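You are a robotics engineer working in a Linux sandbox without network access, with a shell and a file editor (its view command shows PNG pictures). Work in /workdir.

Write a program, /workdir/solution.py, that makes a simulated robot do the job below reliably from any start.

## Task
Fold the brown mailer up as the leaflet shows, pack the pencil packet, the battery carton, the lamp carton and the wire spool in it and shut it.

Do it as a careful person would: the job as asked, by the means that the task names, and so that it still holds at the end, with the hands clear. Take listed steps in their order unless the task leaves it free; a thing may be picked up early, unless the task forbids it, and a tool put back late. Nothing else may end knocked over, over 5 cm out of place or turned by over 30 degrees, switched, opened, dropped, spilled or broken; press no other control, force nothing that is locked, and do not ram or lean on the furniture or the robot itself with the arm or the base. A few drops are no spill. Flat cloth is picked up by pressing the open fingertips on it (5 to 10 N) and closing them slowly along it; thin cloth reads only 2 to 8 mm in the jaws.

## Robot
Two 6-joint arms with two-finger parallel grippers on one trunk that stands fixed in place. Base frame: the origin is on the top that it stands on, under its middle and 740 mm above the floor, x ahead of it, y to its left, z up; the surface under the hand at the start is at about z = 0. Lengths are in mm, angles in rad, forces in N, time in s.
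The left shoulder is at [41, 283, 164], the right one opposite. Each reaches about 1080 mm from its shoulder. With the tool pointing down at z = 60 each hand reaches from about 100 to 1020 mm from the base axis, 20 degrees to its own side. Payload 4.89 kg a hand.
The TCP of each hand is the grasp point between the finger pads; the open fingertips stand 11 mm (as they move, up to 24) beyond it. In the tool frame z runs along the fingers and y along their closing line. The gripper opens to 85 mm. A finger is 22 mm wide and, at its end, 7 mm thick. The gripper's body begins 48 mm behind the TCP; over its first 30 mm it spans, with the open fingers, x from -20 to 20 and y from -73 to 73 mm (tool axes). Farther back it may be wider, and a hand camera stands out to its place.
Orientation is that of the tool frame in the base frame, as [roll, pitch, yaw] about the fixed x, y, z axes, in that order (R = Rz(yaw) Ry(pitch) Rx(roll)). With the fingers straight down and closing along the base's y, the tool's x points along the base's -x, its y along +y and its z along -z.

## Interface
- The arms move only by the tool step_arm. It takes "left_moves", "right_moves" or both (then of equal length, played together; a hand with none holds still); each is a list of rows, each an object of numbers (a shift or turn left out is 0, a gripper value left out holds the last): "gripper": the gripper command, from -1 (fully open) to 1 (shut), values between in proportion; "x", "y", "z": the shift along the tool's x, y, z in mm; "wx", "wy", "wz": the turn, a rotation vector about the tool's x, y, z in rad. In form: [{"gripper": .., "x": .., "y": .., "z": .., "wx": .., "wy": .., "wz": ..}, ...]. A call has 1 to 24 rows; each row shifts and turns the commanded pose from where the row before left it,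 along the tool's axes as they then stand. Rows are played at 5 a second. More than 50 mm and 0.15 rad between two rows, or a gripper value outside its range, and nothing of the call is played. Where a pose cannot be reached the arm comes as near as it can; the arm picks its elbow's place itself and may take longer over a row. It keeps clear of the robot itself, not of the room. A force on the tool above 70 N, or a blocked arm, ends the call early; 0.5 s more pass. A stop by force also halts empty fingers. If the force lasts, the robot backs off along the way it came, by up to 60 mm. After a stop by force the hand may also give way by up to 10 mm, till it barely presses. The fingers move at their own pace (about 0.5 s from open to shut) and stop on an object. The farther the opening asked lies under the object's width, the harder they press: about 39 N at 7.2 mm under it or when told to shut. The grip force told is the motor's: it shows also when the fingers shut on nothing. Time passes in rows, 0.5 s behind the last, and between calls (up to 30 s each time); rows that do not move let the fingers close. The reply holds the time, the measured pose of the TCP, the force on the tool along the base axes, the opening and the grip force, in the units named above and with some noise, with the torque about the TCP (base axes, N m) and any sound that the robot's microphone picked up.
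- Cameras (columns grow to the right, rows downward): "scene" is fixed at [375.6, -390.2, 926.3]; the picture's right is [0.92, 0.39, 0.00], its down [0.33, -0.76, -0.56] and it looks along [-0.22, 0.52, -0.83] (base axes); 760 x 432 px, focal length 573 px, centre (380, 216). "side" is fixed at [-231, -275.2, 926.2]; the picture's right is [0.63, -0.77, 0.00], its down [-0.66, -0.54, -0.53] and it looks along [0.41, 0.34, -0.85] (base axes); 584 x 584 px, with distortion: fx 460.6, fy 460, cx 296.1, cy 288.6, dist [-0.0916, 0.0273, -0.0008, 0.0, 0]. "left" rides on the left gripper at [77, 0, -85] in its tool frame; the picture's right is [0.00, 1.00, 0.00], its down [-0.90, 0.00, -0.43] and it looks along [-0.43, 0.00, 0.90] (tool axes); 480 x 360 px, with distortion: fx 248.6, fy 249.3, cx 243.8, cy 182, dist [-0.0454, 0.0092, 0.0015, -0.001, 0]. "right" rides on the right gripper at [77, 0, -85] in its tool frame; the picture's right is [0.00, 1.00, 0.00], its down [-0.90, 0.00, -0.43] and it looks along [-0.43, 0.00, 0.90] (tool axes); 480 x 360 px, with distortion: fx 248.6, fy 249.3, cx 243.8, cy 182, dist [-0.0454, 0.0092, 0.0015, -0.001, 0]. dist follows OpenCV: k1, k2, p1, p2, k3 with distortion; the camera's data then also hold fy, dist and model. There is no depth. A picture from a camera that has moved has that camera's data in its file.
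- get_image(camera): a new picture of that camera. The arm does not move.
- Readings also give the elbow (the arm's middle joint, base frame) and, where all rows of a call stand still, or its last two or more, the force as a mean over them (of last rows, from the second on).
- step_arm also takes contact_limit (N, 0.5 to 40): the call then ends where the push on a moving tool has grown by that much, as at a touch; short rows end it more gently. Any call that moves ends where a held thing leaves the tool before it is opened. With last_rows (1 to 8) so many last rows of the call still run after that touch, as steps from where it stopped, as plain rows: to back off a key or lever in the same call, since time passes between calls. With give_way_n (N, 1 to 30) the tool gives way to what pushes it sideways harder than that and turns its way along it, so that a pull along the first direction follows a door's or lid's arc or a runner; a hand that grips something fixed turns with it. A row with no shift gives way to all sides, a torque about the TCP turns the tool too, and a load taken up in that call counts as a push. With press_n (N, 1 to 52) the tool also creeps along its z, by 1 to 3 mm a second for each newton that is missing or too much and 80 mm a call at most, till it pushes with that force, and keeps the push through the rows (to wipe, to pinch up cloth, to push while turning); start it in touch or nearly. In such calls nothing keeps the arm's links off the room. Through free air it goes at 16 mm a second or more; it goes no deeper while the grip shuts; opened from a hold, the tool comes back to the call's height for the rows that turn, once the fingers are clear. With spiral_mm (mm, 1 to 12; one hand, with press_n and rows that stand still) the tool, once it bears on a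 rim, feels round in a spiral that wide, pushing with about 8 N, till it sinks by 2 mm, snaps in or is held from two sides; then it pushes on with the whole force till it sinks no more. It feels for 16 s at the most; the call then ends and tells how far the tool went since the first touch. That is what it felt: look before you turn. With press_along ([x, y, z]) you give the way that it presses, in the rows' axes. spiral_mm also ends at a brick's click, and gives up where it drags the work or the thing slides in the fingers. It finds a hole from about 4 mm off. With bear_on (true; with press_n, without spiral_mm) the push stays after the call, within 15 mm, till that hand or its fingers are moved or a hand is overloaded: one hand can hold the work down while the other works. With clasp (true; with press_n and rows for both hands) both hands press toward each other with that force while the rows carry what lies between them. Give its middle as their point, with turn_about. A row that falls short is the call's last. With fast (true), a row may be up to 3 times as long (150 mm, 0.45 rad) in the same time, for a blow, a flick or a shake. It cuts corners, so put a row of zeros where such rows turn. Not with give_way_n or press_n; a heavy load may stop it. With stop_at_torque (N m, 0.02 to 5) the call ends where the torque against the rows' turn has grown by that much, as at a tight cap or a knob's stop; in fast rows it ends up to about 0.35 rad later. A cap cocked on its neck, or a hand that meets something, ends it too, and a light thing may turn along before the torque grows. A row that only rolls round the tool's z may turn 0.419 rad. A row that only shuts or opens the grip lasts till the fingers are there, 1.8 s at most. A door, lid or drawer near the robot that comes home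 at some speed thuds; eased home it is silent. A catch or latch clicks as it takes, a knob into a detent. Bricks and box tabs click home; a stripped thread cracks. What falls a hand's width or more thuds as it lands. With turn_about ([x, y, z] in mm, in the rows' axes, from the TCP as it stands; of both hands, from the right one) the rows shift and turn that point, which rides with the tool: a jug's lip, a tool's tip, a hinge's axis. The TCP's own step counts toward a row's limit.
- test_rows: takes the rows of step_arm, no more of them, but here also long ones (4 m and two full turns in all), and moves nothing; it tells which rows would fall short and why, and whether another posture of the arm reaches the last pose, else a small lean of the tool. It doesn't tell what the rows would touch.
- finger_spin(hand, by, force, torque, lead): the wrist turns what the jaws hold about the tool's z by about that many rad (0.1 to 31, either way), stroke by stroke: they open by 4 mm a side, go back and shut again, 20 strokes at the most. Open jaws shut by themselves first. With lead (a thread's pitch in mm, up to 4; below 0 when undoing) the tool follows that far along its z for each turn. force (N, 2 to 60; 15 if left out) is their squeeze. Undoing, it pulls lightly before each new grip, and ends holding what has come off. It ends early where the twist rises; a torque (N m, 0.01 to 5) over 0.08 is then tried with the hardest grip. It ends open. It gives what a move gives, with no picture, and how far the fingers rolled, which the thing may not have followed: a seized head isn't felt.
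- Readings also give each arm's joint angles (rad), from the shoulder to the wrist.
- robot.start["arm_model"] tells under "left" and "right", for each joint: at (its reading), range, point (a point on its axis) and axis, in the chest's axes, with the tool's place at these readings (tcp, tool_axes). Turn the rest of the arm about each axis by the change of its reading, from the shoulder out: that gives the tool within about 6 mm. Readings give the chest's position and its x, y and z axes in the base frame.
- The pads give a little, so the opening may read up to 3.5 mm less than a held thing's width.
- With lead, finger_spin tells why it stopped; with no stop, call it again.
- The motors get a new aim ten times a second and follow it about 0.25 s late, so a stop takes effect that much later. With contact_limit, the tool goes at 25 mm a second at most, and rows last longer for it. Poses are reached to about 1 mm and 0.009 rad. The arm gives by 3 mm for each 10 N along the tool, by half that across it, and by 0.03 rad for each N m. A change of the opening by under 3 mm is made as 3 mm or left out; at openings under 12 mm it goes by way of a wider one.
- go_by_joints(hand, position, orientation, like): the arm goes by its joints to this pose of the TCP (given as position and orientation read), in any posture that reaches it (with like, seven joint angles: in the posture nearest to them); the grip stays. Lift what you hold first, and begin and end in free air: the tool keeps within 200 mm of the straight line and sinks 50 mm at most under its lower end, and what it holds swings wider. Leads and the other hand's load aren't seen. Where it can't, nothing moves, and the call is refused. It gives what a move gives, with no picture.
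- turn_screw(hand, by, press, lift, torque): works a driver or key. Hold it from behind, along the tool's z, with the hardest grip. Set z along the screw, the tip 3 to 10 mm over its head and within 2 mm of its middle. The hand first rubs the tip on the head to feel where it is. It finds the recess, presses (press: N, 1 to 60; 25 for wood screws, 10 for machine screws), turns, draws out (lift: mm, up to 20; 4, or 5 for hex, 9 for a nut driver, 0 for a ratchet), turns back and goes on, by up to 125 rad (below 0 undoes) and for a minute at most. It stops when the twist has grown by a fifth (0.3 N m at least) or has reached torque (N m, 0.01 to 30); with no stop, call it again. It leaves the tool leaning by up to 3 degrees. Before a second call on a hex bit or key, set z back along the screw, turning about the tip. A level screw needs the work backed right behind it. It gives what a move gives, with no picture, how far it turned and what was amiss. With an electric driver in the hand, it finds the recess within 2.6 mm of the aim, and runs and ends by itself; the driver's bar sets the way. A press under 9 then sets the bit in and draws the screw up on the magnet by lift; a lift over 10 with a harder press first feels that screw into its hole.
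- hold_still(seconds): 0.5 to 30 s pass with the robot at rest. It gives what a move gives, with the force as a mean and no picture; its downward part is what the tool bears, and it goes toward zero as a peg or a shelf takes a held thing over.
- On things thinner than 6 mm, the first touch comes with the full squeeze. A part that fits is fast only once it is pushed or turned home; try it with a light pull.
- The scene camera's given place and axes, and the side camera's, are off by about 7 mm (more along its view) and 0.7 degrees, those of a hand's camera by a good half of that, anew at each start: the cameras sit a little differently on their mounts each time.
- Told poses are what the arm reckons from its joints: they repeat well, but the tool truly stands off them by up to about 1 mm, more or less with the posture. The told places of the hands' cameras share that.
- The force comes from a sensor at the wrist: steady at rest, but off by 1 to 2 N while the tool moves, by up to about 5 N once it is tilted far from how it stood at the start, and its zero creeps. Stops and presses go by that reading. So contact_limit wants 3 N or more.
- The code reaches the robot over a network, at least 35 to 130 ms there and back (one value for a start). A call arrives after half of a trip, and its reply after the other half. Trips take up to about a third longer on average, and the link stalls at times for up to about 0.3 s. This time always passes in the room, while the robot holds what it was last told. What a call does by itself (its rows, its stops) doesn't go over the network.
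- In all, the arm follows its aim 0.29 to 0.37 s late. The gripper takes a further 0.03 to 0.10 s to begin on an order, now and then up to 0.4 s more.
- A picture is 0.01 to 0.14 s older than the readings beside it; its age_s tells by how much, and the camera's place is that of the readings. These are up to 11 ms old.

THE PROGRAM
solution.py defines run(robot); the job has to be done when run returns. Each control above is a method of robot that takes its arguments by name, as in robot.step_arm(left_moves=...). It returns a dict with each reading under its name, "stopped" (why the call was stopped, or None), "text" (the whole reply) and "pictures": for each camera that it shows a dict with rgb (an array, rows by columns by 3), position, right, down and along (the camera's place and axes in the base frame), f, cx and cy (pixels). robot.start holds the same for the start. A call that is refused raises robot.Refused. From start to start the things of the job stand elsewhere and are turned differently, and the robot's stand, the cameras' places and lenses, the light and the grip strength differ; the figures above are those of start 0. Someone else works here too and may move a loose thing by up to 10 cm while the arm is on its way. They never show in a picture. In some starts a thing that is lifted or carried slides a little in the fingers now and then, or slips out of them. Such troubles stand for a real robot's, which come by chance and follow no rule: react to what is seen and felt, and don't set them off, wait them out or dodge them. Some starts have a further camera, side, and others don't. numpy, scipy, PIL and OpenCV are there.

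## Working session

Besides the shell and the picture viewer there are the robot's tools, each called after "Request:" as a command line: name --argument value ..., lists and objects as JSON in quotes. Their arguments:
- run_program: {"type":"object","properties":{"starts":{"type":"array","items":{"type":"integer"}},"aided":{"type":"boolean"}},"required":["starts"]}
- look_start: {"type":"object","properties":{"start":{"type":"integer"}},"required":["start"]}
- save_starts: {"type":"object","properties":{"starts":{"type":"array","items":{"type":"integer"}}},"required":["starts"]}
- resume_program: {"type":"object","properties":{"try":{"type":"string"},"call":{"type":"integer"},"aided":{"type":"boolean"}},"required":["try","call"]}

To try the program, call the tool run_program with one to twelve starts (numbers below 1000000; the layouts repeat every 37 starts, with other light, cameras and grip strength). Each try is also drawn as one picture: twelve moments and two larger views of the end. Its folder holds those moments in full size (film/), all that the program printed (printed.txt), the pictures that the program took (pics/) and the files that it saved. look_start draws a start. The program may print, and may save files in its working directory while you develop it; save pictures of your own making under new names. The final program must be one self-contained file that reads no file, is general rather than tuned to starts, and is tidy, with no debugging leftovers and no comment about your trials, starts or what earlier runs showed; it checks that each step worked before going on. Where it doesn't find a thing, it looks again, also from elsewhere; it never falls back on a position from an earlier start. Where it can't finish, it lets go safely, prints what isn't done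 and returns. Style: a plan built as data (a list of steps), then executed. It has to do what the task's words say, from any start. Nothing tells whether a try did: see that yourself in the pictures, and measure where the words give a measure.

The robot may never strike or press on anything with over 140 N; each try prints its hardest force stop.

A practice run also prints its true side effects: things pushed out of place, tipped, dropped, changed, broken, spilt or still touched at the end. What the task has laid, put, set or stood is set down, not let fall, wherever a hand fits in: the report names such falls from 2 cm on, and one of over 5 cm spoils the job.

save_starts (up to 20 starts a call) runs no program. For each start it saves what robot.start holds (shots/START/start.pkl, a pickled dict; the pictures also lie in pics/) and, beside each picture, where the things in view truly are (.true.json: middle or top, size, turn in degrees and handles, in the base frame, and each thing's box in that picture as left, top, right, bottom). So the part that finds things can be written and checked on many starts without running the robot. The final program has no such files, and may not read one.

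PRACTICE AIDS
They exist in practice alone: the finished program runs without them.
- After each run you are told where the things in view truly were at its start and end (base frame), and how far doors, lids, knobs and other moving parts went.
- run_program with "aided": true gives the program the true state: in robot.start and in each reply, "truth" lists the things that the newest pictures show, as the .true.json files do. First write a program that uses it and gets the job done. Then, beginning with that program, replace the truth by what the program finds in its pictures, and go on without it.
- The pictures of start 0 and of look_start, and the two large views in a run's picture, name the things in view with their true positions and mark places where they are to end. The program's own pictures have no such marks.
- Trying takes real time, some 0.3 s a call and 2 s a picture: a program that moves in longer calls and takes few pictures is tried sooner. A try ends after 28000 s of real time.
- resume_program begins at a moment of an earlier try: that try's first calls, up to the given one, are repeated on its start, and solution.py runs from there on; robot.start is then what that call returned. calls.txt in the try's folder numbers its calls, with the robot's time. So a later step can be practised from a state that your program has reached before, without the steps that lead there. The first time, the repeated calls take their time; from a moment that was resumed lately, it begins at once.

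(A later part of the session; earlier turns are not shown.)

```bash
cd /workdir/dev; sed -n 296,326p steps.py; cat devjob.py; cat mk; cat W; cat T
```

```text
    """Pose with the inner fingertip on the inner wall, so far from its crease, for these directions of both walls."""
    point = 62.8 * unit(outer) + 7.5 * unit(outer + 12) + reach * unit(inner) + 1.5 * unit(inner - 90) + (0, 1.5)
    point += np.interp(inner, [140, 165], [np.interp(yaw, [0, 45], [7.5, FINGER]), 0]) * unit(-lean)
    gap = (1.5 - point[0]) / unit(lean)[0] if gap is None else gap
    out, z = point + gap / 2 * unit(-lean)
    share = np.interp(outer, [15, 70], [0, 1])
    return box.at(PALM_SPOT * share, side * (98.2 + out), z + 1.2 * share, -side * yaw, (-7 * share, side * lean), gap)


RAISING = [(0, 56, 47, 14, 0, 90), (0, 60, 42, 22, 0, 90), (0, 64, 36, 28, 0, 90), (0, 68, 26, 28, 0, 90),
           (15, 83, 25, 28, 0, 90), (30, 98, 24, 28, 0, 90), (42, 110, 24, 28, 0, 45), (55, 121, 24, 28, 0),
           (70, 138, 24, 28, 40), (82, 154, 23, 28, 38), (90, 170, 23, 27), (90, 190, 24, 20), (90, 205, 26, 16)]
SINKING = [(90, 212, 36, 12), (90, 221, 44, 7), (90, 231, 49, 3), (90, 240, 52, 0)]


def raise_side(job, hand):
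    """Lift the side wall's end, sweep the outer wall upright and lay the inner wall over the ears."""
    hands, side = job.hands, SIDE[hand]
    shift = rub_up(hands, hand, job.box.shifted(0, side * 168.5, side * 90), 60, -180 * side, 8, 40, 50)
    job.box = job.box.shifted(0, side * shift)
    for point in RAISING:
        hands.move(step=10, **{hand: [rolling(job.box, side, *point)]})


def square_walls(job):
    """Draw the two left ears together with the open fingertips, which stands both walls upright, and bear on them."""
    hands, box = job.hands, job.box

    def tips(gap, sunk):
        return box.at(0, 104, np.interp(gap, [23, 46, 67, 85], [53.5, 61, 65, 67]) - sunk, -90, (0, -8), gap)



# ================================================================ dev wrapper
import pickle, time, traceback
np.set_printoptions(suppress=True, linewidth=200, precision=1)


class Counter:
    def __init__(self, robot): self._r = robot; self.calls = 0; self.start = robot.start; self.Refused = robot.Refused; self.truth = robot.start.get('truth', []); self.last = None; self.fmax = 0; self.sounds = []
    def __getattr__(self, name):
        f = getattr(self._r, name)
        def call(*a, **k):
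            self.calls += 1
            r = self.last = f(*a, **k)
            before = {t['name']: t for t in self.truth}; self.truth = r.get('truth', self.truth)
            if 'left_force' in r:
                self.fmax = max(self.fmax, *[np.linalg.norm(r[h + '_force']) for h in HANDS])
                if r['stopped']: log('   STOP', self.calls, r['stopped'][:60])
                self.sounds += re.findall(r'heard: ([^\n.]*)', r['text'])
            return r
        return call


OUT = None
def log(*a): print(*a, file=OUT, flush=True)
def short(n): return ''.join(w[0] for w in n.replace('lid wing', 'wing').split())
def truth_of(job):
    T = {t['name']: t for t in job.robot.truth}; m = T.get('brown mailer')
    b = Place(*m['centre'][:2], wrap(m['yaw'] + 90)) if m else None
    F = {n[13:].replace('lid wing', 'wing'): t['now'] for n, t in T.items() if 'now' in t and 'mailer' in n}
    for n, t in T.items():
        if n.endswith(' ear') and b and n.split()[-2] + ' wall' not in F:
            up = np.array(t['axis']) * np.sign(t['axis'][2]); F[n.split()[-2] + ' wall'] = np.degrees(np.arccos(up[:2] @ b.axes[:, 0] * (1 if 'back' in n else -1)))
    return b, F, T
def note(job, text):
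    b, F, T = truth_of(job); h = job.hands
    log('   %.0f' % h.reading['clock'], text, '(%.0f %.0f|%.0f)' % (*b.xy, b.angle) if b else '', *['%s=%.0f' % (short(n), a) for n, a in F.items() if abs(a) > .5 and not ('w' in n and abs(a - 90) < 6)], *['%s%s' % (k[0].upper(), np.round(h.force(k)).astype(int)) for k in HANDS], 'w%.0f/%.0f' % (h.opening('left'), h.opening('right')))


def dev_run(robot, state=None, until=None, before=None):
    global OUT, Fit, print_
    OUT = open('log.txt', 'w'); robot = Counter(robot); job = Job(robot); first = 0; job.tag = ''
    if state:
        st = pickle.loads(bytes.fromhex(state)); first = st['next']; robot.calls = st['calls']
        job.box = st['box'] and Place(*st['box']); job.folds = st['folds']; job.cameras = st['cameras']; job.packed = {n: Found(Place(*p), *rest) for n, (p, *rest) in st['packed'].items()}
        job.hands.__dict__.update(st['hands'])
    picture, look, fm, ft = job.picture, job.look, fit_mailer, find_thing
    def pic(hand):
        p = picture(hand); drift = (job.hands.measured(hand) - job.hands.pose[hand])[:6]
        if np.abs(drift).max() > 1.3: log('   DRIFT', hand, drift)
        pickle.dump(dict(pictures={hand: p}, truth=robot.truth, camera=job.cameras.get(hand), guess=job.box and (*job.box.xy, job.box.angle), believed=dict(job.folds)), open('%03d_%s_%s.pkl' % (robot.calls, hand[0], job.tag), 'wb'))
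        return p
    fits = []
    def fit_m(*a): fits.append(fm(*a)); return fits[-1]
    def lk(hand, vantage=beside, changed=None):
        was = job.box; fits.clear()
        try: return look(hand, vantage, changed)
        finally:
            b, F, T = truth_of(job); f = max(fits[-6 if changed else -2:], key=lambda f: f.support) if fits else None
            if f: log('   look', robot.calls, hand[0], vantage.__name__, '(%.0f %.0f|%.0f)' % (*job.box.xy, job.box.angle), 'moved', np.r_[was.local(job.box.xy), job.box.angle - was.angle], 'err', b and np.r_[b.local(job.box.xy), job.box.angle - b.angle], 'n%d/%.2f x%d' % (f.support, f.share, len(fits)), *['%s=%.0f' % (short(n), job.folds[n]) for n in changed or ()])
    def find_t(view, name, z, near=None):
        g = ft(view, name, z, near); t = truth_of(job)[2].get(name)
        if g and (z > 3.5): log('   thing', robot.calls, name[:4], np.r_[g.place.xy, g.z, g.place.angle], '%.2f' % g.share, g.size[1], 'err', t and np.r_[g.place.xy - t['centre'][:2], g.z + g.size[2] / 2 - t['centre'][2]], 'off', near and near.local(g.place.xy))
        return g
    job.picture, job.look = pic, lk; globals().update(fit_mailer=fit_m, find_thing=find_t, JOB=job)
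    inner = attempt
    def att(job, action, *args):
        def wrapped(*a):
            try: return action(*a)
            except (Trouble, robot.Refused) as e:
                log('TROUBLE', robot.calls, e, [(f.name, f.lineno) for f in traceback.extract_tb(e.__traceback__)[1:4]], (job.hands.reading['stopped'] or '')[:150]); note(job, 'at trouble'); raise
        r = inner(job, wrapped, *args)
        if r: log('FAULT', r)
        return r
    globals()['attempt'] = att
    W = open('watch.txt', 'w'); mv = job.hands.move
    def move(*a, **k):
        try: return mv(*a, **k)
        finally:
            b, F, T = truth_of(job); h = job.hands; box = job.box or TABLE; fr = traceback.extract_stack(limit=3); fn = fr[1].name if fr[1].name not in ('travel', 'lift', 'set_gap') else fr[0].name
            print(robot.calls, job.tag, fn[:9], *['%s%s' % (x[0].upper(), np.r_[box.local(h.measured(x)), h.measured(x)[2]]) for x in k if x in HANDS], *['F%s' % (np.r_[box.axes.T @ h.force(x)[:2], h.force(x)[2]].round().astype(int)) for x in HANDS], 'w%.0f/%.0f' % (h.opening('left'), h.opening('right')), b and np.r_[box.local(b.xy), b.angle - box.angle].round().astype(int), *['%s=%.*f' % (short(n), n in ('front wall', 'back wall'), a) for n, a in sorted(F.items())], file=W, flush=True)
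    job.hands.move = move
    if before: before(job)
    for index, step in list(enumerate(PLAN))[first:until]:
        job.tag = 's%02d' % index; robot.fmax = 0; robot.sounds = []
        ok = carry_out(job, step); b, F, T = truth_of(job)
        log('S%02d' % index, 'ok' if ok else 'FAILED', step.what, 'call', robot.calls, 't%.0f F%.0f' % (job.hands.reading['clock'], robot.fmax), *['%s=%.0f/%s' % (short(n), job.folds[n], '%.0f' % F[n] if n in F else '-') for n in step.folds or ()], *robot.sounds,
            *(['%s%s' % (n[:3], np.r_[job.box.local(t.place.xy), wrap(t.place.angle - job.box.angle, 180)].round().astype(int)) for n, t in job.packed.items()] if step.action in (pack, spread, check_packed) else []))
        h = job.hands
        open('s%02d.state' % index, 'w').write(pickle.dumps(dict(next=index + 1, calls=robot.calls, box=job.box and (*job.box.xy, job.box.angle), folds=job.folds, cameras=job.cameras, packed={n: ((*t.place.xy, t.place.angle), *t[1:]) for n, t in job.packed.items()},
            hands=dict(pose=h.pose, pressing=h.pressing, strength=h.strength, clicks=h.clicks, carrying=h.carrying)), 2).hex())
        if not ok:
            for hand in HANDS: attempt(job, job.hands.let_go, hand)
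            break
    return job
#!/bin/bash
# mk final | mk dev [RUN_startS sNN [until]] [< extra code]
cd /workdir/dev
if [ "$1" = final ]; then cat motion.py sight.py steps.py plan.py > ../solution.py; else
{ cat motion.py sight.py steps.py plan.py devjob.py; echo; echo 'BEFORE = None'; [ -f extra.py ] && cat extra.py; echo; echo 'def run(robot):'
if [ -n "$2" ]; then echo "    dev_run(robot, '$(cat ../runs/$2*/$3.state)', ${4:-None}, BEFORE)"; grep "^S${3:1}" ../runs/$2*/log.txt >&2; else echo "    dev_run(robot, None, ${UNTIL:-None}, BEFORE)"; fi; } > ../solution.py; fi
python3 -m pyflakes ../solution.py 2>/dev/null | head; python3 -c "exec(open('/workdir/solution.py').read())"
#!/bin/bash
# W RUN regex folds [n]: lines of watch.txt, keeping only the folds named (a|b|c)
for d in /workdir/runs/$1*; do echo "== $(basename $d)"; grep -E "$2" $d/watch.txt | head -${4:-40} | python3 -c "
import sys,re
for l in sys.stdin:
    l=re.sub(r' (\w+)=\S+',lambda m:m.group(0) if re.fullmatch('$3',m.group(1)) else '',l.strip()); l=re.sub(r' +',' ',l).replace('[ ','[').replace('. ',' ').replace(' ]',']').replace('.]',']'); print(re.sub(r' s\d\d','',l))"; done
#!/bin/bash
# T [n] [grep] [width] [run]: compact log of the newest run(s)
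for d in /workdir/runs/${4:-$(ls /workdir/runs | tail -1 | cut -c1-3)}*; do echo "== $(basename $d)"; grep -E "${2:-.}" $d/log.txt | tail -${1:-30} | sed 's/  */ /g; s/\[ /[/g; s/\. / /g; s/\.\]/]/g' | cut -c1-${3:-150}; done
```

```bash
cd /workdir/dev; cat sight.py
```

```text
# ---------------------------------------------------------------- shapes

def both_sides(half):
    return half + [(u, -v) for u, v in half[::-1]]


def crease_of(outline):
    """A point on a panel's crease, and the axis about which the panel rises."""
    first, last = np.array(outline[0]), np.array(outline[-1])
    along = (last - first) / np.linalg.norm(last - first)
    out = np.mean(outline, axis=0) - first
    return np.r_[first, 0], np.r_[along, 0] * np.sign(along[0] * out[1] - along[1] * out[0])


def prism(outline, height):
    return np.array([(u, v, z) for z in (-height / 2, height / 2) for u, v in outline], float)


def block(length, width, height):
    return prism(both_sides([(-length / 2, width / 2), (length / 2, width / 2)]), height)


def disc(diameter, height):
    return prism([diameter / 2 * unit(angle) for angle in range(0, 360, 24)], height)


# Each panel's parent and outline (u, v) in the flat blank; the outline begins and ends on the panel's crease.
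MIDDLE_PANELS = [
    ('base', None, [(-59.3, 98.2), (59.3, 98.2)]),
    ('front wall', 'base', [(-59.3, 94.5), (-120.5, 94.5)]),
    ('back wall', 'base', [(59.3, 94.5), (122.4, 94.5)]),
    ('lid', 'back wall', [(122.4, 86.7), (236, 86.7)]),
    ('tuck flap', 'lid', [(236, 81.2), (269, 81.2), (277.5, 79.5), (284.5, 74.7), (289.2, 67.6), (290.9, 59)])]
EAR = [(62, 94.5), (62, 146), (64, 148.3), (104, 148.3), (116.8, 124.5), (118.6, 94.5)]
SIDE_PANELS = [
    ('front ear', 'front wall', [(-u, v) for u, v in EAR]),
    ('back ear', 'back wall', EAR),
    ('wing', 'lid', [(124.5, 87), (126.5, 99), (139, 116.3), (156.5, 130.3), (174, 139.4), (209.5, 139.4), (228.4, 87)]),
    ('outer wall', 'base', [(-59.6, 98.2), (-59.6, 161), (59.6, 161), (59.6, 98.2)]),
    ('wall top', '{} outer wall', [(-55.2, 161), (-55.2, 168.5), (55.2, 168.5), (55.2, 161)]),
    ('inner wall', '{} wall top', [(-55.2, 168.5), (-52.7, 227.4), (52.7, 227.4), (55.2, 168.5)]),
    ('front tab', '{} inner wall', [(-41.5, 227.4), (-41, 230.2), (-21, 230.2), (-20.5, 227.4)]),
    ('back tab', '{} inner wall', [(20.5, 227.4), (21, 230.2), (41, 230.2), (41.5, 227.4)])]
PANELS = {name: (parent, both_sides(half)) for name, parent, half in MIDDLE_PANELS}
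PANELS.update({f'{hand} {name}': (parent.format(hand), [(u, SIDE[hand] * v) for u, v in outline])
               for hand in HANDS for name, parent, outline in SIDE_PANELS})
CREASES = {name: crease_of(outline) for name, (_, outline) in PANELS.items()}
SLABS = {name: prism(outline, 3.0) for name, (_, outline) in PANELS.items()}
PADS = [block(20.6, 2, 36.5) + (0, side * 42.85, -7.25) for side in (1, -1)]      # black faces of the open fingers

# The things to be packed: size, range of hue, least saturation, and the width of print (pixels) that is bridged.
Thing = namedtuple('Thing', 'size hues saturation print')
THINGS = {'pencil packet': Thing((94, 32, 17), (33, 58), 0.7, 7),
          'battery carton': Thing((53, 30, 19), (200, 250), 0.5, 5),
          'lamp carton': Thing((60, 36, 18), (85, 170), 0.33, 5),
          'wire spool': Thing((40, 40, 19), (345, 371), 0.62, 1)}
SPOOL_LABEL = disc(32, 0.1) + (0, 0, 9.5)


def panel_frames(place, folds):
    """For each panel, the matrix and the shift that take it from the flat blank to where it is."""
    frames = {'base': (turn([0, 0, place.angle]), np.r_[place.xy, 1.5])}
    for name, (parent, _) in PANELS.items():
        if parent:
            hinge, axis = CREASES[name]
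            matrix, shift = frames[parent]
            fold = turn(axis * folds.get(name, 0.0))
            frames[name] = matrix @ fold, shift + matrix @ (hinge - fold @ hinge)
    return frames


def mailer_solids(place, folds):
    return [SLABS[name] @ matrix.T + shift for name, (matrix, shift) in panel_frames(place, folds).items()]


# ---------------------------------------------------------------- pictures

CARD_COLOUR = np.float32([0.68, 0.57, 0.435])      # as a share of the table's white


def sample(image, points):
    rows = points.reshape(-1, points.shape[-2], 2).astype(np.float32)
    return cv2.remap(image, rows, None, cv2.INTER_LINEAR).reshape(points.shape[:-1] + image.shape[2:])


def warmth(rgb):
    return (rgb[..., 0] - rgb[..., 2]) / (rgb[..., 0] + rgb[..., 2] + 1e-3)


def white_of(pictures):
    """The colour that a camera gives the table, told from that of the card, which is never overexposed."""
    rgb = np.vstack([picture['rgb'] for picture in pictures]).astype(np.float32)
    rgb = rgb[(rgb[..., 0] > 70) & (np.abs(warmth(rgb) - 0.15) < 0.35)]
    levels = (360 * (warmth(rgb) + 0.2)).astype(np.uint8)
    brown = levels > cv2.threshold(levels[None], 0, 1, cv2.THRESH_OTSU)[0]
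    return np.median(rgb[brown], axis=0) / CARD_COLOUR


class View:
    """A picture of a hand's camera, with the distortion and the colour cast taken out.

    The mount is the shift and turn by which the camera sits off its told place."""

    def __init__(self, picture, white, mount):
        self.focal = np.array([picture['f'], picture.get('fy', picture['f'])])
        self.centre = np.array([picture['cx'], picture['cy']])
        self.position = np.array(picture['position'])
        self.axes = np.array([picture[name] for name in ('right', 'down', 'along')])
        self.mount = mount
        lens = np.vstack([np.c_[np.diag(self.focal), self.centre], [0, 0, 1]])
        rgb = cv2.undistort(picture['rgb'], lens, np.array(picture.get('dist', np.zeros(5)), float)).astype(np.float32)
        self.rgb = cv2.GaussianBlur(rgb, (0, 0), 0.6) / white

    def project(self, points, mount=None):
        mount = self.mount if mount is None else mount
        seen = (points - self.position) @ (turn(mount[3:]) @ self.axes).T + mount[:3]
        return self.centre + self.focal * seen[..., :2] / np.maximum(seen[..., 2:], 10)

    def meet(self, pixels, z):
        """Where the rays of pixels meet a level."""
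        axes = turn(self.mount[3:]) @ self.axes
        eye = self.position - self.mount[:3] @ axes
        rays = (pixels - self.centre) / self.focal @ axes[:2] + axes[2]
        return eye + rays * ((z - eye[2]) / rays[..., 2])[..., None]

    def card(self):
        """About 1 where the picture shows card, -1 where it shows the table, and 0 where something else."""
        marks = warmth(self.rgb) / 0.11 - 1.2
        return marks * ((self.rgb[..., 0] > 0.22) & (np.abs(marks) < 2.3))

    def black(self):
        return (0.38 - self.rgb.mean(axis=2)) / 0.2

    def patches(self, thing):
        """Outlines of the largest areas in a thing's colour."""
        hue, saturation, _ = cv2.split(cv2.cvtColor(self.rgb + 0.015, cv2.COLOR_RGB2HSV))
        mask = (thing.hues[0] < hue) & (hue < thing.hues[1]) | (hue + 360 < thing.hues[1])
        mask = cv2.medianBlur((mask & (saturation > thing.saturation)).astype(np.uint8), 3)
        mask = cv2.erode(cv2.dilate(mask, np.ones((thing.print + 2,) * 2)), np.ones((thing.print,) * 2))
        outlines = sorted(cv2.findContours(mask, cv2.RETR_EXTERNAL, cv2.CHAIN_APPROX_SIMPLE)[0], key=cv2.contourArea)
        return [cv2.convexHull(outline)[:, 0] for outline in outlines[-3:] if cv2.contourArea(outline) > 150]


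def silhouette(solids, spacing=4.0):
    """Points along the common outline of convex solids, given by their corners in a picture.

    Gives each point's weights over all the corners, and its outward normal."""
    corners = np.vstack(solids)
    weights, normals, hulls, first = [], [], [], 0
    for solid in solids:
        ring = first + cv2.convexHull(solid.astype(np.float32), returnPoints=False).ravel()
        first += len(solid)
        sides = corners[np.roll(ring, -1)] - corners[ring]
        lengths = np.linalg.norm(sides, axis=1)
        outward = sides[:, ::-1] * (1, -1) / (lengths[:, None] + 1e-9)
        hulls.append((outward, np.sum(outward * corners[ring], axis=1)))
        for start, end, length, normal in zip(ring, np.roll(ring, -1), lengths, outward):
            count = min(round(length / spacing), 80)
            rows = np.zeros((count, len(corners)))
            rows[:, end] = (np.arange(count) + 0.5) / max(count, 1)
            rows[:, start] = 1 - rows[:, end]
            weights.append(rows)
            normals.append(np.tile(normal, (count, 1)))
    weights, normals = np.vstack(weights), np.vstack(normals)
    probes = np.stack([weights @ corners + out * normals for out in (1.5, 4)])
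    free = np.all([((probes @ outward.T - limits).max(axis=2) > 0).all(axis=0) for outward, limits in hulls], axis=0)
    if not free.any():
        raise Trouble('what is looked for lies out of sight')
    return weights[free], normals[free]


def find_edges(marks, points, normals, reach):
    """How far out along each normal the marks step from 1 to -1 (nan if nowhere), and whether the spot is in view."""
    steps = np.arange(-reach - 3, reach + 3.1, 0.5)
    profile = sample(marks, points[:, None] + steps[:, None] * normals[:, None])
    drop = cv2.filter2D(np.clip(profile, -1.2, 1.2), -1, np.r_[np.ones(6), 0, -np.ones(6)][None] / 6)[:, 6:-6]
    best = np.argmax(drop - 0.15 * np.abs(steps[6:-6]) / reach, axis=1)
    rows = np.arange(len(points))
    near = profile[rows[:, None], best[:, None] + np.arange(13)]
    inside, between, outside = (part.mean(axis=1) for part in np.split(near, [3, 10], axis=1))
    offsets = steps[6 + best] + 3.5 * (between - (inside + outside) / 2) / np.maximum(inside - outside, 0.5)
    clear = (drop[rows, best] > 1.0) & (inside > 0.3) & (outside < -0.2)
    middle = len(steps) // 2
    return np.where(clear, offsets, np.nan), clear | (profile[:, [middle - 5, middle + 5]] != 0).all(axis=1)


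class Fit:
    """Adjusts values till the solids that draw(values) gives for each picture fill the areas marked in it.

    support counts the points of their outline that lie on an edge, and share is their part of those in view."""

    def __init__(self, draw, pictures, start, spread, reaches=(10, 6, 4, 3, 2)):
        start, spread = np.array(start, float), np.array(spread, float)
        self.values = start.copy()
        for reach in reaches:
            offsets, slopes, in_view = self.compare(draw, pictures, reach)
            step = np.zeros(len(start))
            for _ in range(8):
                trusted = slopes * 0.5 / (1 + ((offsets - step @ slopes) / (0.3 * reach)) ** 2)
                stiffness = trusted @ slopes.T + np.diag(spread ** -2)
                step = np.linalg.solve(stiffness, trusted @ offsets + (start - self.values) / spread ** 2)
            self.values += step
        self.doubt = np.sqrt(np.diag(np.linalg.inv(stiffness)))
        self.support = int(np.sum(np.abs(offsets - step @ slopes) < 1.5))
        self.share = self.support / max(in_view, 1)

    def compare(self, draw, pictures, reach):
        """Offsets of the edges found from the outline, how the outline moves with each value, and points in view."""
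        nudged = [draw(self.values + 0.01 * change) for change in np.eye(len(self.values))]
        offsets, slopes, in_view = [], [], 0
        for index, solids in enumerate(draw(self.values)):
            weights, normals = silhouette(solids)
            corners = np.vstack(solids)
            found, visible = find_edges(pictures[index], weights @ corners, normals, reach)
            offsets.append(found)
            in_view += visible.sum()
            slopes.append([np.sum(weights @ (np.vstack(moved[index]) - corners) * normals, axis=1) / 0.01
                           for moved in nudged])
        offsets = np.concatenate(offsets)
        return offsets[np.isfinite(offsets)], np.hstack(slopes)[:, np.isfinite(offsets)], in_view


def search(views, guess, folds, reach, swing):
    """The place, within a reach and a swing of a guess, at which the mailer's outline best parts card from table."""
    solids = mailer_solids(guess, folds)
    bands = (-18, -7, 7, 18)
    probes = []
    for view in views:
        drawn = [view.project(solid) for solid in solids]
        weights, normals = silhouette(drawn, 12 * len(views) ** 0.5)
        pixels, heights = weights @ np.vstack(drawn), weights @ np.vstack(solids)[:, 2]
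        points = np.vstack([view.meet(pixels + band * normals, heights) for band in bands])
        probes.append((view, np.clip(view.card(), -0.7, 0.7), (points - (*guess.xy, 0)) @ turn([0, 0, guess.angle]),
                       -np.repeat(np.sign(bands), len(pixels))))
    for reach, step, swing, turn_step in ((reach, 10, swing, 5), (8, 2, 4, 1)):
        grid = np.arange(-reach, reach + 1, step)
        spots = np.stack(np.meshgrid(grid + guess.xy[0], grid + guess.xy[1], 0), axis=-1).reshape(-1, 1, 3)
        angles = guess.angle + np.arange(-swing, swing + 1, turn_step)
        scores = [sum(sample(marks, view.project(spots + points @ turn([0, 0, angle]).T)) @ signs
                      for view, marks, points, signs in probes) for angle in angles]
        best, spot = np.unravel_index(np.argmax(scores), np.shape(scores))
        guess = Place(*spots[spot, 0, :2], wrap(angles[best]))
    return guess


def fit_mailer(view, guess, folds, loose=()):
    """Fit the mailer's place and folds, starting from a guess; the loose folds may be far from theirs."""
    def draw(values):
        solids = mailer_solids(Place(*values[:3]), dict(zip(folds, values[3:])))
        return [[view.project(solid) for solid in solids]]

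    spread = [15 if name in loose else 1 if 'wall' in name and angle in (0, 90) else 5 for name, angle in folds.items()]
    return Fit(draw, [view.card()], [*guess.xy, guess.angle, *folds.values()], [10, 10, 4, *spread])


def fit_cameras(views, pads, guess):
    """Fit both cameras' mounts and the flat blank's place to several views of the blank and of the open fingers."""
    flat = [(view, slice(3 + 6 * index, 9 + 6 * index), pads[hand])
            for index, hand in enumerate(HANDS) for view in views[hand]]

    def draw(values):
        blank = mailer_solids(Place(*values[:3]), {})
        return ([[view.project(solid, values[mount]) for solid in blank] for view, mount, _ in flat] +
                [[view.project(view.position + pad @ view.axes, values[mount]) for pad in own] for view, mount, own in flat])

    return Fit(draw, [view.card() for view, _, _ in flat] + [view.black() for view, _, _ in flat],
               [*guess.xy, guess.angle] + [0] * 12, [30, 30, 10] + [4, 4, 7, 0.3, 0.3, 0.3] * 2, (20, 14, 10, 6, 4, 3, 2, 2))


def cut_edge_angle(view, place, folds, name):
    """The fold at which a standing panel's cut edge follows the dark line that it makes; None if there is no line."""
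    light = np.log(view.rgb[..., 0] + 0.05)
    lines = cv2.morphologyEx(light, cv2.MORPH_BLACKHAT, np.ones((9, 9))) * (cv2.blur(warmth(view.rgb), (3, 3)) > 0.15)
    lines = cv2.GaussianBlur(lines, (0, 0), 1.5)
    outline = np.array(PANELS[name][1])
    edge = np.vstack([np.linspace(start, end, int(np.linalg.norm(end - start) / 2), endpoint=False)
                      for start, end in zip(outline, outline[1:])])
    angles, scores = np.arange(-25, 125, 2), []
    for angle in angles:
        matrix, shift = panel_frames(place, {**folds, name: angle})[name]
        darkness = np.sort(sample(lines, view.project(edge @ matrix[:, :2].T + shift)[None])[0])
        scores.append(np.minimum(darkness[len(edge) // 2:], 0.4).mean())
    return float(angles[np.argmax(scores)]) if max(scores) > 0.05 else None


Found = namedtuple('Found', 'place z size share')


def find_thing(view, name, z, near=None):
    """Where a thing is whose underside is at about this height, lying flat or on its side; None if it is not seen.

    Given a place that it is near to, the thing is taken to lie flat there."""
    thing, found = THINGS[name], []
    length, width, height = thing.size
    sizes = [thing.size] if near or length == width else [thing.size, (length, height, width)]
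    for patch in view.patches(thing):
        marks = cv2.GaussianBlur(cv2.fillConvexPoly(np.full(view.rgb.shape[:2], -1, np.float32), patch, 1), (0, 0), 0.8)
        for size in sizes:
            solid = SPOOL_LABEL if length == width else block(*size)
            middle = z + size[2] / 2
            level = view.meet(patch, middle + solid[:, 2].mean())[:, :2]
            centre, sides, angle = cv2.minAreaRect(level.astype(np.float32))
            start = [*near.xy, middle, near.angle] if near else [*centre, middle, angle + 90 * (sides[1] > sides[0])]

            def draw(values):
                blurred = solid * (1 + values[4] / np.array(size))
                return [[view.project(blurred @ turn([0, 0, values[3]]).T + values[:3])]]

            fit = Fit(draw, [marks], start + [0], [10, 10, 0.5, 0.01 if length == width else 10, 0.6], (16, 10, 6, 4, 3, 2))
            x, y, middle, angle, _ = fit.values
            share = fit.support / len(silhouette(draw(fit.values)[0])[0]) - 0.2 * (size != thing.size)
            found.append(Found(Place(x, y, angle), middle - size[2] / 2, size, share))
    return max((item for item in found if item.share > 0.35), key=lambda item: item.share, default=None)


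# ---------------------------------------------------------------- what is known of the work

def overhead(box, hand):
    if hand == 'left':
        return TABLE.at(345, 205, 262, -90)
    return TABLE.at(215, 150, 280, 0, (15, 0), OPEN)


def beside(box, hand):
    return box.at(8, SIDE[hand] * 145, 170, 0, (4, 0))


def over_floor(box, hand):
    return box.at(0, SIDE[hand] * 60, 175, 0, (4, 0), OPEN)


def over_lid(box, hand):
    return box.at(70, SIDE[hand] * 120, 250, 0, (0, 0), 40)


def from_behind(box, hand):
    return box.at(20, 0, 115, -SIDE[hand] * 175, (10, 0), OPEN)


class Job:
    """The hands, their cameras, and where the mailer and the packed things were last seen."""

    def __init__(self, robot):
        self.robot = robot
        self.hands = Hands(robot)
        self.cameras = {}
        self.box = None
        self.folds = {name: 0.0 for name in PANELS if name != 'base' and 'tab' not in name}
        self.packed = {}

    def picture(self, hand):
        """A picture of a hand's camera, once the hand has come to rest."""
        self.hands.move(**{hand: [self.hands.pose[hand]]})
        return self.robot.get_image(camera=hand)['pictures'][hand]

    def view(self, hand):
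        return View(self.picture(hand), *self.cameras[hand])

    def look(self, hand, vantage=beside, changed=None):
        """Find the mailer anew, and with it the folds that should have changed to the given angles; gives the view."""
        changed = changed or {}
        states = [{**self.folds, **{name: share * angle + (1 - share) * self.folds[name] for name, angle in changed.items()}}
                  for share in ((1, 0.5, 0) if changed else (1,))]
        pose = vantage(self.box, hand)
        for _ in range(4):
            self.hands.travel(110, **{hand: pose})
            view = self.view(hand)
            guesses = self.box, search([view], self.box, states[0], 110, 35)
            fits = [fit_mailer(view, guess, folds, changed) for guess in guesses for folds in states]
            fit = next(fit for fit in fits if fit.support >= 0.95 * max(rival.support for rival in fits))
            if fit.share < 0.45 or fit.support < 50 or fit.doubt[:2].max() > 2:
                pose = with_gap(raised(pose + (-25, -20 * SIDE[hand], 0, 0, 0, 0, 0), 280), OPEN)
                continue
            self.box = Place(*fit.values[:3])
            self.folds.update((name, angle) for name, angle in zip(self.folds, fit.values[3:]) if name in changed)
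            if np.linalg.norm(vantage(self.box, hand)[:2] - pose[:2]) < 25 or vantage is overhead:
                return view
            pose = vantage(self.box, hand)
        raise Trouble('the mailer was not found')

    def confirm(self, hand, vantage=beside):
        """Make sure that the mailer is still where the other hand took hold of it."""
        box = self.box
        self.look(hand, vantage)
        if self.box.distance(box) > 10 or abs(self.box.angle - box.angle) > 6:
            raise Trouble('the mailer has moved')

    def check(self, hand, vantage, folds):
        """Look at folds, given with their least and their usual angle; gives those that fall short."""
        view = self.look(hand, vantage, {name: usual for name, (_, usual) in folds.items()})
        for name, (_, usual) in folds.items():
            if name.endswith(('ear', 'wing', 'flap')) and self.folds['back wall'] > 45 and self.folds['lid'] < 45:
                self.folds[name] = cut_edge_angle(view, self.box, self.folds, name) or self.folds[name]
            elif usual == 90 and abs(self.folds[name] - usual) < 4:
                self.folds[name] = usual
        return [f'the {name} stands at {self.folds[name]:.0f} degrees'
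                for name, (least, _) in folds.items() if self.folds[name] < least]

    def find_packed(self):
        """Look into the box and note what lies in it."""
        view = self.look('left', over_floor)
        things = {name: find_thing(view, name, 3) for name in THINGS}
        self.packed = {name: thing for name, thing in things.items()
                       if thing and (np.abs(self.box.local(thing.place.xy)) < (52, 85)).all()}
```

```bash
cd /workdir/dev; ./W 100 's14 (raise|sink)' 'fw|bw|lwt|liw|low' 40; ./W 100 's11 rub' 'rwt|riw' 30
```

```text
== 100_start42
343 raise_sid L[-0.5 206.7 39.1] F[1 2 0] F[-1 -5 16] w0/10 [0 -2 0] bw=88.2 fw=88.0 liw=36 low=8 lwt=12
344 raise_sid L[-0.4 200.9 35] F[1 1 0] F[0 -4 13] w0/10 [0 -2 0] bw=88.2 fw=88.0 liw=34 low=10 lwt=11
345 raise_sid L[-0.2 195.8 30.1] F[2 1 0] F[0 -5 15] w0/10 [0 -2 0] bw=88.2 fw=88.0 liw=32 low=11 lwt=10
346 raise_sid L[-0.9 190.1 22.1] F[1 3 2] F[0 -5 16] w0/10 [0 -2 0] bw=88.2 fw=88.2 liw=41 low=5 lwt=13
347 raise_sid L[-1.3 180.9 41.2] F[2 3 0] F[1 -4 14] w0/10 [0 -2 0] bw=88.2 fw=88.2 liw=34 low=21 lwt=11
348 raise_sid L[4.8 166.7 57.8] F[1 2 0] F[0 -4 15] w0/10 [0 -2 0] bw=88.2 fw=87.8 liw=25 low=40 lwt=6
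349 raise_sid L[10.1 152.8 68.7] F[1 2 0] F[0 -5 16] w0/10 [0 -1 0] bw=88.2 fw=87.8 liw=23 low=52 lwt=5
350 raise_sid L[15.4 133.5 78.9] F[1 2 0] F[0 -4 15] w0/10 [0 -1 -1] bw=88.2 fw=88.2 liw=22 low=65 lwt=4
351 raise_sid L[21 128.7 74] F[1 1 1] F[1 -4 14] w40/10 [0 -1 0] bw=88.2 fw=88.2 liw=22 low=80 lwt=4
352 raise_sid L[20.9 107.2 74.2] F[2 3 1] F[0 -4 15] w37/10 [0 -1 0] bw=88.2 fw=88.2 liw=26 low=90 lwt=8
353 raise_sid L[21.4 87.7 73.2] F[2 3 4] F[0 -3 13] w30/10 [0 -1 0] bw=88.2 fw=88.2 liw=34 low=90 lwt=15
354 raise_sid L[21.7 87.2 68.2] F[1 5 9] F[0 -4 15] w30/10 [0 -1 0] bw=88.2 fw=88.2 liw=38 low=90 lwt=17
355 raise_sid L[21.8 87.5 62.4] F[0 4 9] F[1 -3 14] w32/10 [0 -1 0] bw=88.2 fw=88.2 liw=36 low=90 lwt=18
356 sink_side L[22.6 86.5 34] F[2 5 13] F[0 -3 14] w40/10 [0 -1 0] bw=88.2 fw=88.2 liw=39 low=90 lwt=63
357 sink_side L[23.6 86.6 31.5] F[12 6 23] F[0 -3 12] w42/10 [-1 -1 0] bw=88.2 fw=88.2 liw=32 low=90 lwt=100
358 sink_side L[23.4 86.6 31.2] F[10 -2 22] F[0 -3 11] w42/10 [-1 -1 0] bw=88.2 fw=88.2 liw=32 low=90 lwt=99
359 sink_side L[23.2 86.8 30.9] F[10 -5 23] F[-1 -4 14] w42/10 [-1 -1 0] bw=88.2 fw=88.2 liw=32 low=90 lwt=99
360 sink_side L[23.1 87 30.9] F[7 -10 24] F[-1 -4 16] w42/10 [-1 -1 0] bw=88.2 fw=88.2 liw=32 low=90 lwt=99
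361 sink_side L[22.8 87.2 31.2] F[6 -10 26] F[-1 -4 17] w42/10 [-1 -1 0] bw=88.2 fw=88.2 liw=32 low=90 lwt=99
== 100_start42
205 rub_up R[0.3 -245.4 22.4] F[-2 0 32] F[0 -1 1] w0/0 [-1 1 0] riw=-0 rwt=1
206 rub_up R[0.5 -245.2 1.5] F[-2 0 32] F[0 -1 1] w0/0 [-1 1 0] riw=-0 rwt=1
207 rub_up R[0.9 -243.9 3.7] F[-2 0 32] F[0 -1 0] w0/0 [-1 1 0] riw=-0 rwt=1
208 rub_up R[0.1 -241.7 4] F[-2 0 32] F[1 -1 1] w0/0 [-1 1 0] riw=-0 rwt=1
209 rub_up R[0.2 -239.6 3.9] F[-2 0 32] F[1 -2 0] w0/0 [-1 1 0] riw=-0 rwt=1
210 rub_up R[0.7 -238.1 3.7] F[-2 0 32] F[0 -1 0] w0/0 [-1 1 0] riw=-0 rwt=1
211 rub_up R[0.5 -235.6 3.8] F[-2 0 32] F[0 -1 0] w0/0 [-1 1 0] riw=-0 rwt=1
212 rub_up R[0.6 -233.2 4.1] F[-2 0 32] F[0 0 1] w0/0 [-1 1 0] riw=-0 rwt=1
213 rub_up R[0.1 -232.2 4] F[-2 0 32] F[0 -1 1] w0/0 [-1 1 0] riw=-0 rwt=1
214 rub_up R[-0.2 -230 4] F[-2 0 32] F[0 -1 1] w0/0 [-1 1 0] riw=-0 rwt=1
215 rub_up R[0.2 -227.5 4.1] F[-2 0 32] F[0 -1 1] w0/0 [-1 1 0] riw=-0 rwt=1
216 rub_up R[0.2 -225.6 3.9] F[-2 0 32] F[0 -1 1] w0/0 [-1 1 0] riw=-0 rwt=1
232 rub_up R[0.4 -245.3 22.4] F[-2 -1 29] F[0 0 1] w0/0 [0 2 0] riw=-0 rwt=1
233 rub_up R[0.1 -245.1 1.2] F[-2 -1 29] F[0 0 1] w0/0 [0 2 0] riw=-0 rwt=1
234 rub_up R[0.6 -243.9 3.5] F[-2 -1 29] F[1 -1 0] w0/0 [0 2 0] riw=-0 rwt=1
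235 rub_up R[-0.2 -242 3.3] F[-2 -1 29] F[1 -1 1] w0/0 [0 2 0] riw=-0 rwt=1
236 rub_up R[-0.3 -239.8 3.5] F[-2 -1 29] F[0 -1 1] w0/0 [0 2 0] riw=-0 rwt=1
237 rub_up R[0.1 -238.8 3.3] F[-2 -1 28] F[0 -3 0] w0/0 [0 2 0] riw=-0 rwt=1
238 rub_up R[0.1 -238.7 2.8] F[-2 -1 28] F[1 -8 1] w0/0 [0 2 0] riw=-0 rwt=0
239 rub_up R[-0.1 -223.6 40.8] F[-2 -1 29] F[1 -1 0] w0/0 [0 2 0] riw=1 rwt=1
240 rub_up R[0.3 -244.9 1.7] F[-2 -1 29] F[1 -1 1] w0/0 [0 2 0] riw=1 rwt=1
241 rub_up R[0.3 -242.5 3.9] F[-2 -1 29] F[1 -1 0] w0/0 [0 2 0] riw=1 rwt=1
242 rub_up R[0.6 -241.1 3.8] F[-2 -1 29] F[1 -1 1] w0/0 [0 2 0] riw=1 rwt=1
243 rub_up R[-0.2 -239.4 3.7] F[-2 -1 29] F[1 -1 0] w0/0 [0 2 0] riw=1 rwt=1
244 rub_up R[0 -238.7 3.3] F[-2 -1 29] F[1 -7 1] w0/0 [0 2 0] riw=1 rwt=1
245 rub_up R[0 -238.8 3.6] F[-2 -1 29] F[1 -8 1] w0/0 [0 2 0] riw=1 rwt=1
246 rub_up R[-0.1 -224.8 41.6] F[-2 0 29] F[0 -8 4] w0/0 [0 2 0] riw=22 rwt=17
247 rub_up R[-0.2 -244.1 4.1] F[-2 0 29] F[0 -1 1] w0/0 [0 2 0] riw=6 rwt=2
248 rub_up R[0.1 -241.9 6.4] F[-2 0 29] F[1 -1 1] w0/0 [0 2 0] riw=6 rwt=2
249 rub_up R[0 -239.4 6.5] F[-2 0 29] F[0 -1 1] w0/0 [0 2 0] riw=6 rwt=2
```

```bash
cd /workdir/dev; ./W 100 's11 (raise|sink|ease|square)' 'fw|bw|rwt|riw|row' 60 | tail -48
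```

```text
== 100_start42
253 raise_sid R[0.4 -206.4 41.8] F[-2 0 28] F[1 -3 1] w0/0 [0 1 0] bw=63.5 fw=70.6 riw=34 row=8 rwt=15
254 raise_sid R[0.2 -200.7 37.2] F[-2 0 29] F[0 -2 1] w0/0 [0 1 0] bw=63.5 fw=70.6 riw=32 row=10 rwt=14
255 raise_sid R[0.3 -195.3 32.1] F[-1 0 29] F[1 -2 1] w0/0 [0 1 0] bw=63.5 fw=70.6 riw=31 row=11 rwt=13
256 raise_sid R[0 -190.1 24.1] F[-1 0 28] F[1 -4 2] w0/0 [0 1 0] bw=63.5 fw=70.6 riw=37 row=7 rwt=16
257 raise_sid R[0.2 -180.6 43.3] F[-1 0 28] F[0 -4 1] w0/0 [0 1 0] bw=63.5 fw=70.6 riw=31 row=22 rwt=14
258 raise_sid R[5.7 -166 60] F[-2 0 28] F[-1 -3 0] w0/0 [0 1 0] bw=63.5 fw=70.6 riw=23 row=41 rwt=10
259 raise_sid R[11.4 -152.8 70.9] F[-2 0 28] F[0 -2 0] w0/0 [0 1 0] bw=63.5 fw=70.6 riw=22 row=53 rwt=8
260 raise_sid R[16.5 -133.4 81.4] F[-1 0 28] F[0 -2 1] w0/0 [0 1 0] bw=63.5 fw=70.6 riw=22 row=64 rwt=8
261 raise_sid R[21.9 -128.5 76.4] F[-2 0 29] F[0 -2 1] w0/40 [0 1 0] bw=63.4 fw=70.4 riw=22 row=79 rwt=8
262 raise_sid R[21.7 -106.5 75.9] F[-1 0 28] F[1 -2 0] w0/37 [0 1 0] bw=63.4 fw=70.4 riw=22 row=93 rwt=8
263 raise_sid R[22.2 -88.1 74.5] F[-1 0 28] F[3 -4 2] w0/28 [0 1 0] bw=63.1 fw=69.2 riw=27 row=99 rwt=13
264 raise_sid R[21.9 -86.1 70.4] F[-1 0 28] F[-1 -3 6] w0/28 [0 1 0] bw=61.8 fw=67.5 riw=35 row=101 rwt=22
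265 raise_sid R[22 -85.2 65] F[-1 0 28] F[0 -1 8] w0/29 [0 1 0] bw=61.1 fw=66.7 riw=37 row=99 rwt=44
266 square_wa L[0.2 103.9 92.6] F[0 -1 1] F[1 -1 8] w85/29 [0 1 0] bw=61.1 fw=66.4 riw=37 row=99 rwt=44
267 square_wa L[1.3 104.2 66.3] F[0 0 12] F[0 0 8] w86/29 [0 1 0] bw=61.1 fw=67.6 riw=37 row=99 rwt=44
268 square_wa L[0.6 104.1 51.4] F[0 -1 11] F[0 -2 4] w23/28 [0 1 0] bw=88.9 fw=91.1 riw=32 row=90 rwt=65
269 ease_wall L[1 104 49.5] F[-1 0 17] F[0 -1 4] w24/28 [0 1 0] bw=91.1 fw=91.8 riw=32 row=90 rwt=65
270 ease_wall L[0.2 104 52.7] F[-2 0 3] F[0 -1 4] w22/28 [0 1 0] bw=87.6 fw=91.1 riw=32 row=90 rwt=65
273 sink_side R[21.8 -84.1 30.3] F[0 -1 5] F[1 0 3] w26/31 [1 0 0] bw=88.2 fw=90.6 riw=48 row=90 rwt=99
274 sink_side R[21.8 -84 25.5] F[0 0 5] F[2 -1 1] w25/31 [0 0 -1] bw=88.7 fw=91.1 riw=54 row=90 rwt=99
275 sink_side R[21.5 -85.8 24.7] F[0 -1 4] F[1 1 -1] w25/26 [0 2 -1] bw=88.7 fw=91.1 riw=62 row=90 rwt=98
276 sink_side R[21.3 -87.2 24.8] F[0 -1 4] F[2 2 0] w25/24 [0 2 -1] bw=88.7 fw=91.1 riw=66 row=89 rwt=96
277 sink_side R[21.4 -88.8 26.2] F[-1 -1 5] F[1 2 1] w26/20 [0 2 0] bw=90.0 fw=91.1 riw=82 row=89 rwt=84
278 sink_side R[21.4 -94.4 26.8] F[0 0 4] F[3 0 6] w26/9 [0 1 0] bw=91.2 fw=89.4 riw=110 row=90 rwt=70
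279 sink_side R[21.5 -94.6 24] F[-1 0 4] F[1 -1 -1] w26/14 [0 1 0] bw=91.2 fw=89.4 riw=110 row=90 rwt=69
280 sink_side R[21.6 -94.7 24] F[0 -1 5] F[1 -2 -1] w26/9 [0 1 0] bw=91.2 fw=89.4 riw=111 row=90 rwt=69
281 sink_side R[21.2 -94.4 15.2] F[0 0 4] F[3 -13 37] w26/9 [0 1 0] bw=91.2 fw=89.4 riw=110 row=90 rwt=70
282 sink_side R[21 -94.5 15.1] F[0 0 4] F[1 -1 6] w26/9 [0 1 0] bw=91.2 fw=89.4 riw=109 row=90 rwt=71
283 sink_side R[21 -94.5 15.8] F[0 0 4] F[1 -2 0] w26/16 [0 1 0] bw=91.2 fw=89.4 riw=109 row=90 rwt=69
284 sink_side R[21.9 -87.7 22.4] F[0 0 4] F[1 0 -2] w26/32 [0 1 0] bw=91.2 fw=89.4 riw=90 row=88 rwt=70
285 ease_wall L[1.3 103.8 49.4] F[0 0 16] F[1 0 -2] w25/32 [0 1 0] bw=91.2 fw=91.1 riw=90 row=88 rwt=70
286 ease_wall L[-0.9 103.8 52.7] F[-1 0 2] F[1 0 -2] w24/32 [0 0 0] bw=89.4 fw=88.8 riw=88 row=88 rwt=70
287 sink_side R[21.4 -84.7 24.3] F[-1 -1 1] F[1 -1 -2] w24/32 [-1 0 0] bw=88.9 fw=88.2 riw=86 row=90 rwt=70
288 sink_side R[21.2 -86.7 24.4] F[0 0 2] F[1 0 -2] w24/26 [-1 3 0] bw=86.5 fw=86.5 riw=88 row=89 rwt=75
289 sink_side R[21.8 -87.3 24.2] F[0 0 1] F[1 0 -2] w24/21 [-1 3 0] bw=86.5 fw=85.8 riw=90 row=89 rwt=77
290 sink_side R[21.9 -89.7 25.2] F[0 -1 2] F[1 0 -2] w24/17 [0 2 0] bw=86.5 fw=84.0 riw=97 row=89 rwt=75
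291 sink_side R[21.8 -94.5 25] F[0 -1 2] F[2 1 -1] w24/9 [0 1 0] bw=87.1 fw=83.5 riw=110 row=90 rwt=70
292 sink_side R[22 -94.5 24.7] F[0 -1 1] F[1 0 -2] w24/14 [0 1 0] bw=87.1 fw=83.5 riw=103 row=90 rwt=76
293 sink_side R[22 -94.6 24.7] F[0 -1 1] F[1 -1 -2] w24/10 [0 1 0] bw=87.1 fw=83.5 riw=103 row=90 rwt=78
294 sink_side R[20.5 -93.6 12.3] F[0 -1 0] F[1 -4 35] w24/10 [0 2 0] bw=87.6 fw=87.6 riw=88 row=90 rwt=92
295 sink_side R[21 -94.6 13.4] F[0 -1 0] F[1 1 1] w24/10 [0 1 0] bw=88.2 fw=87.1 riw=88 row=90 rwt=92
296 sink_side R[21.2 -95.3 13.7] F[0 -1 0] F[2 0 1] w24/16 [0 0 0] bw=87.6 fw=87.6 riw=88 row=90 rwt=91
297 sink_side R[20.8 -88.4 23] F[0 -1 0] F[1 -1 -2] w24/32 [0 0 0] bw=87.6 fw=87.6 riw=88 row=90 rwt=91
```

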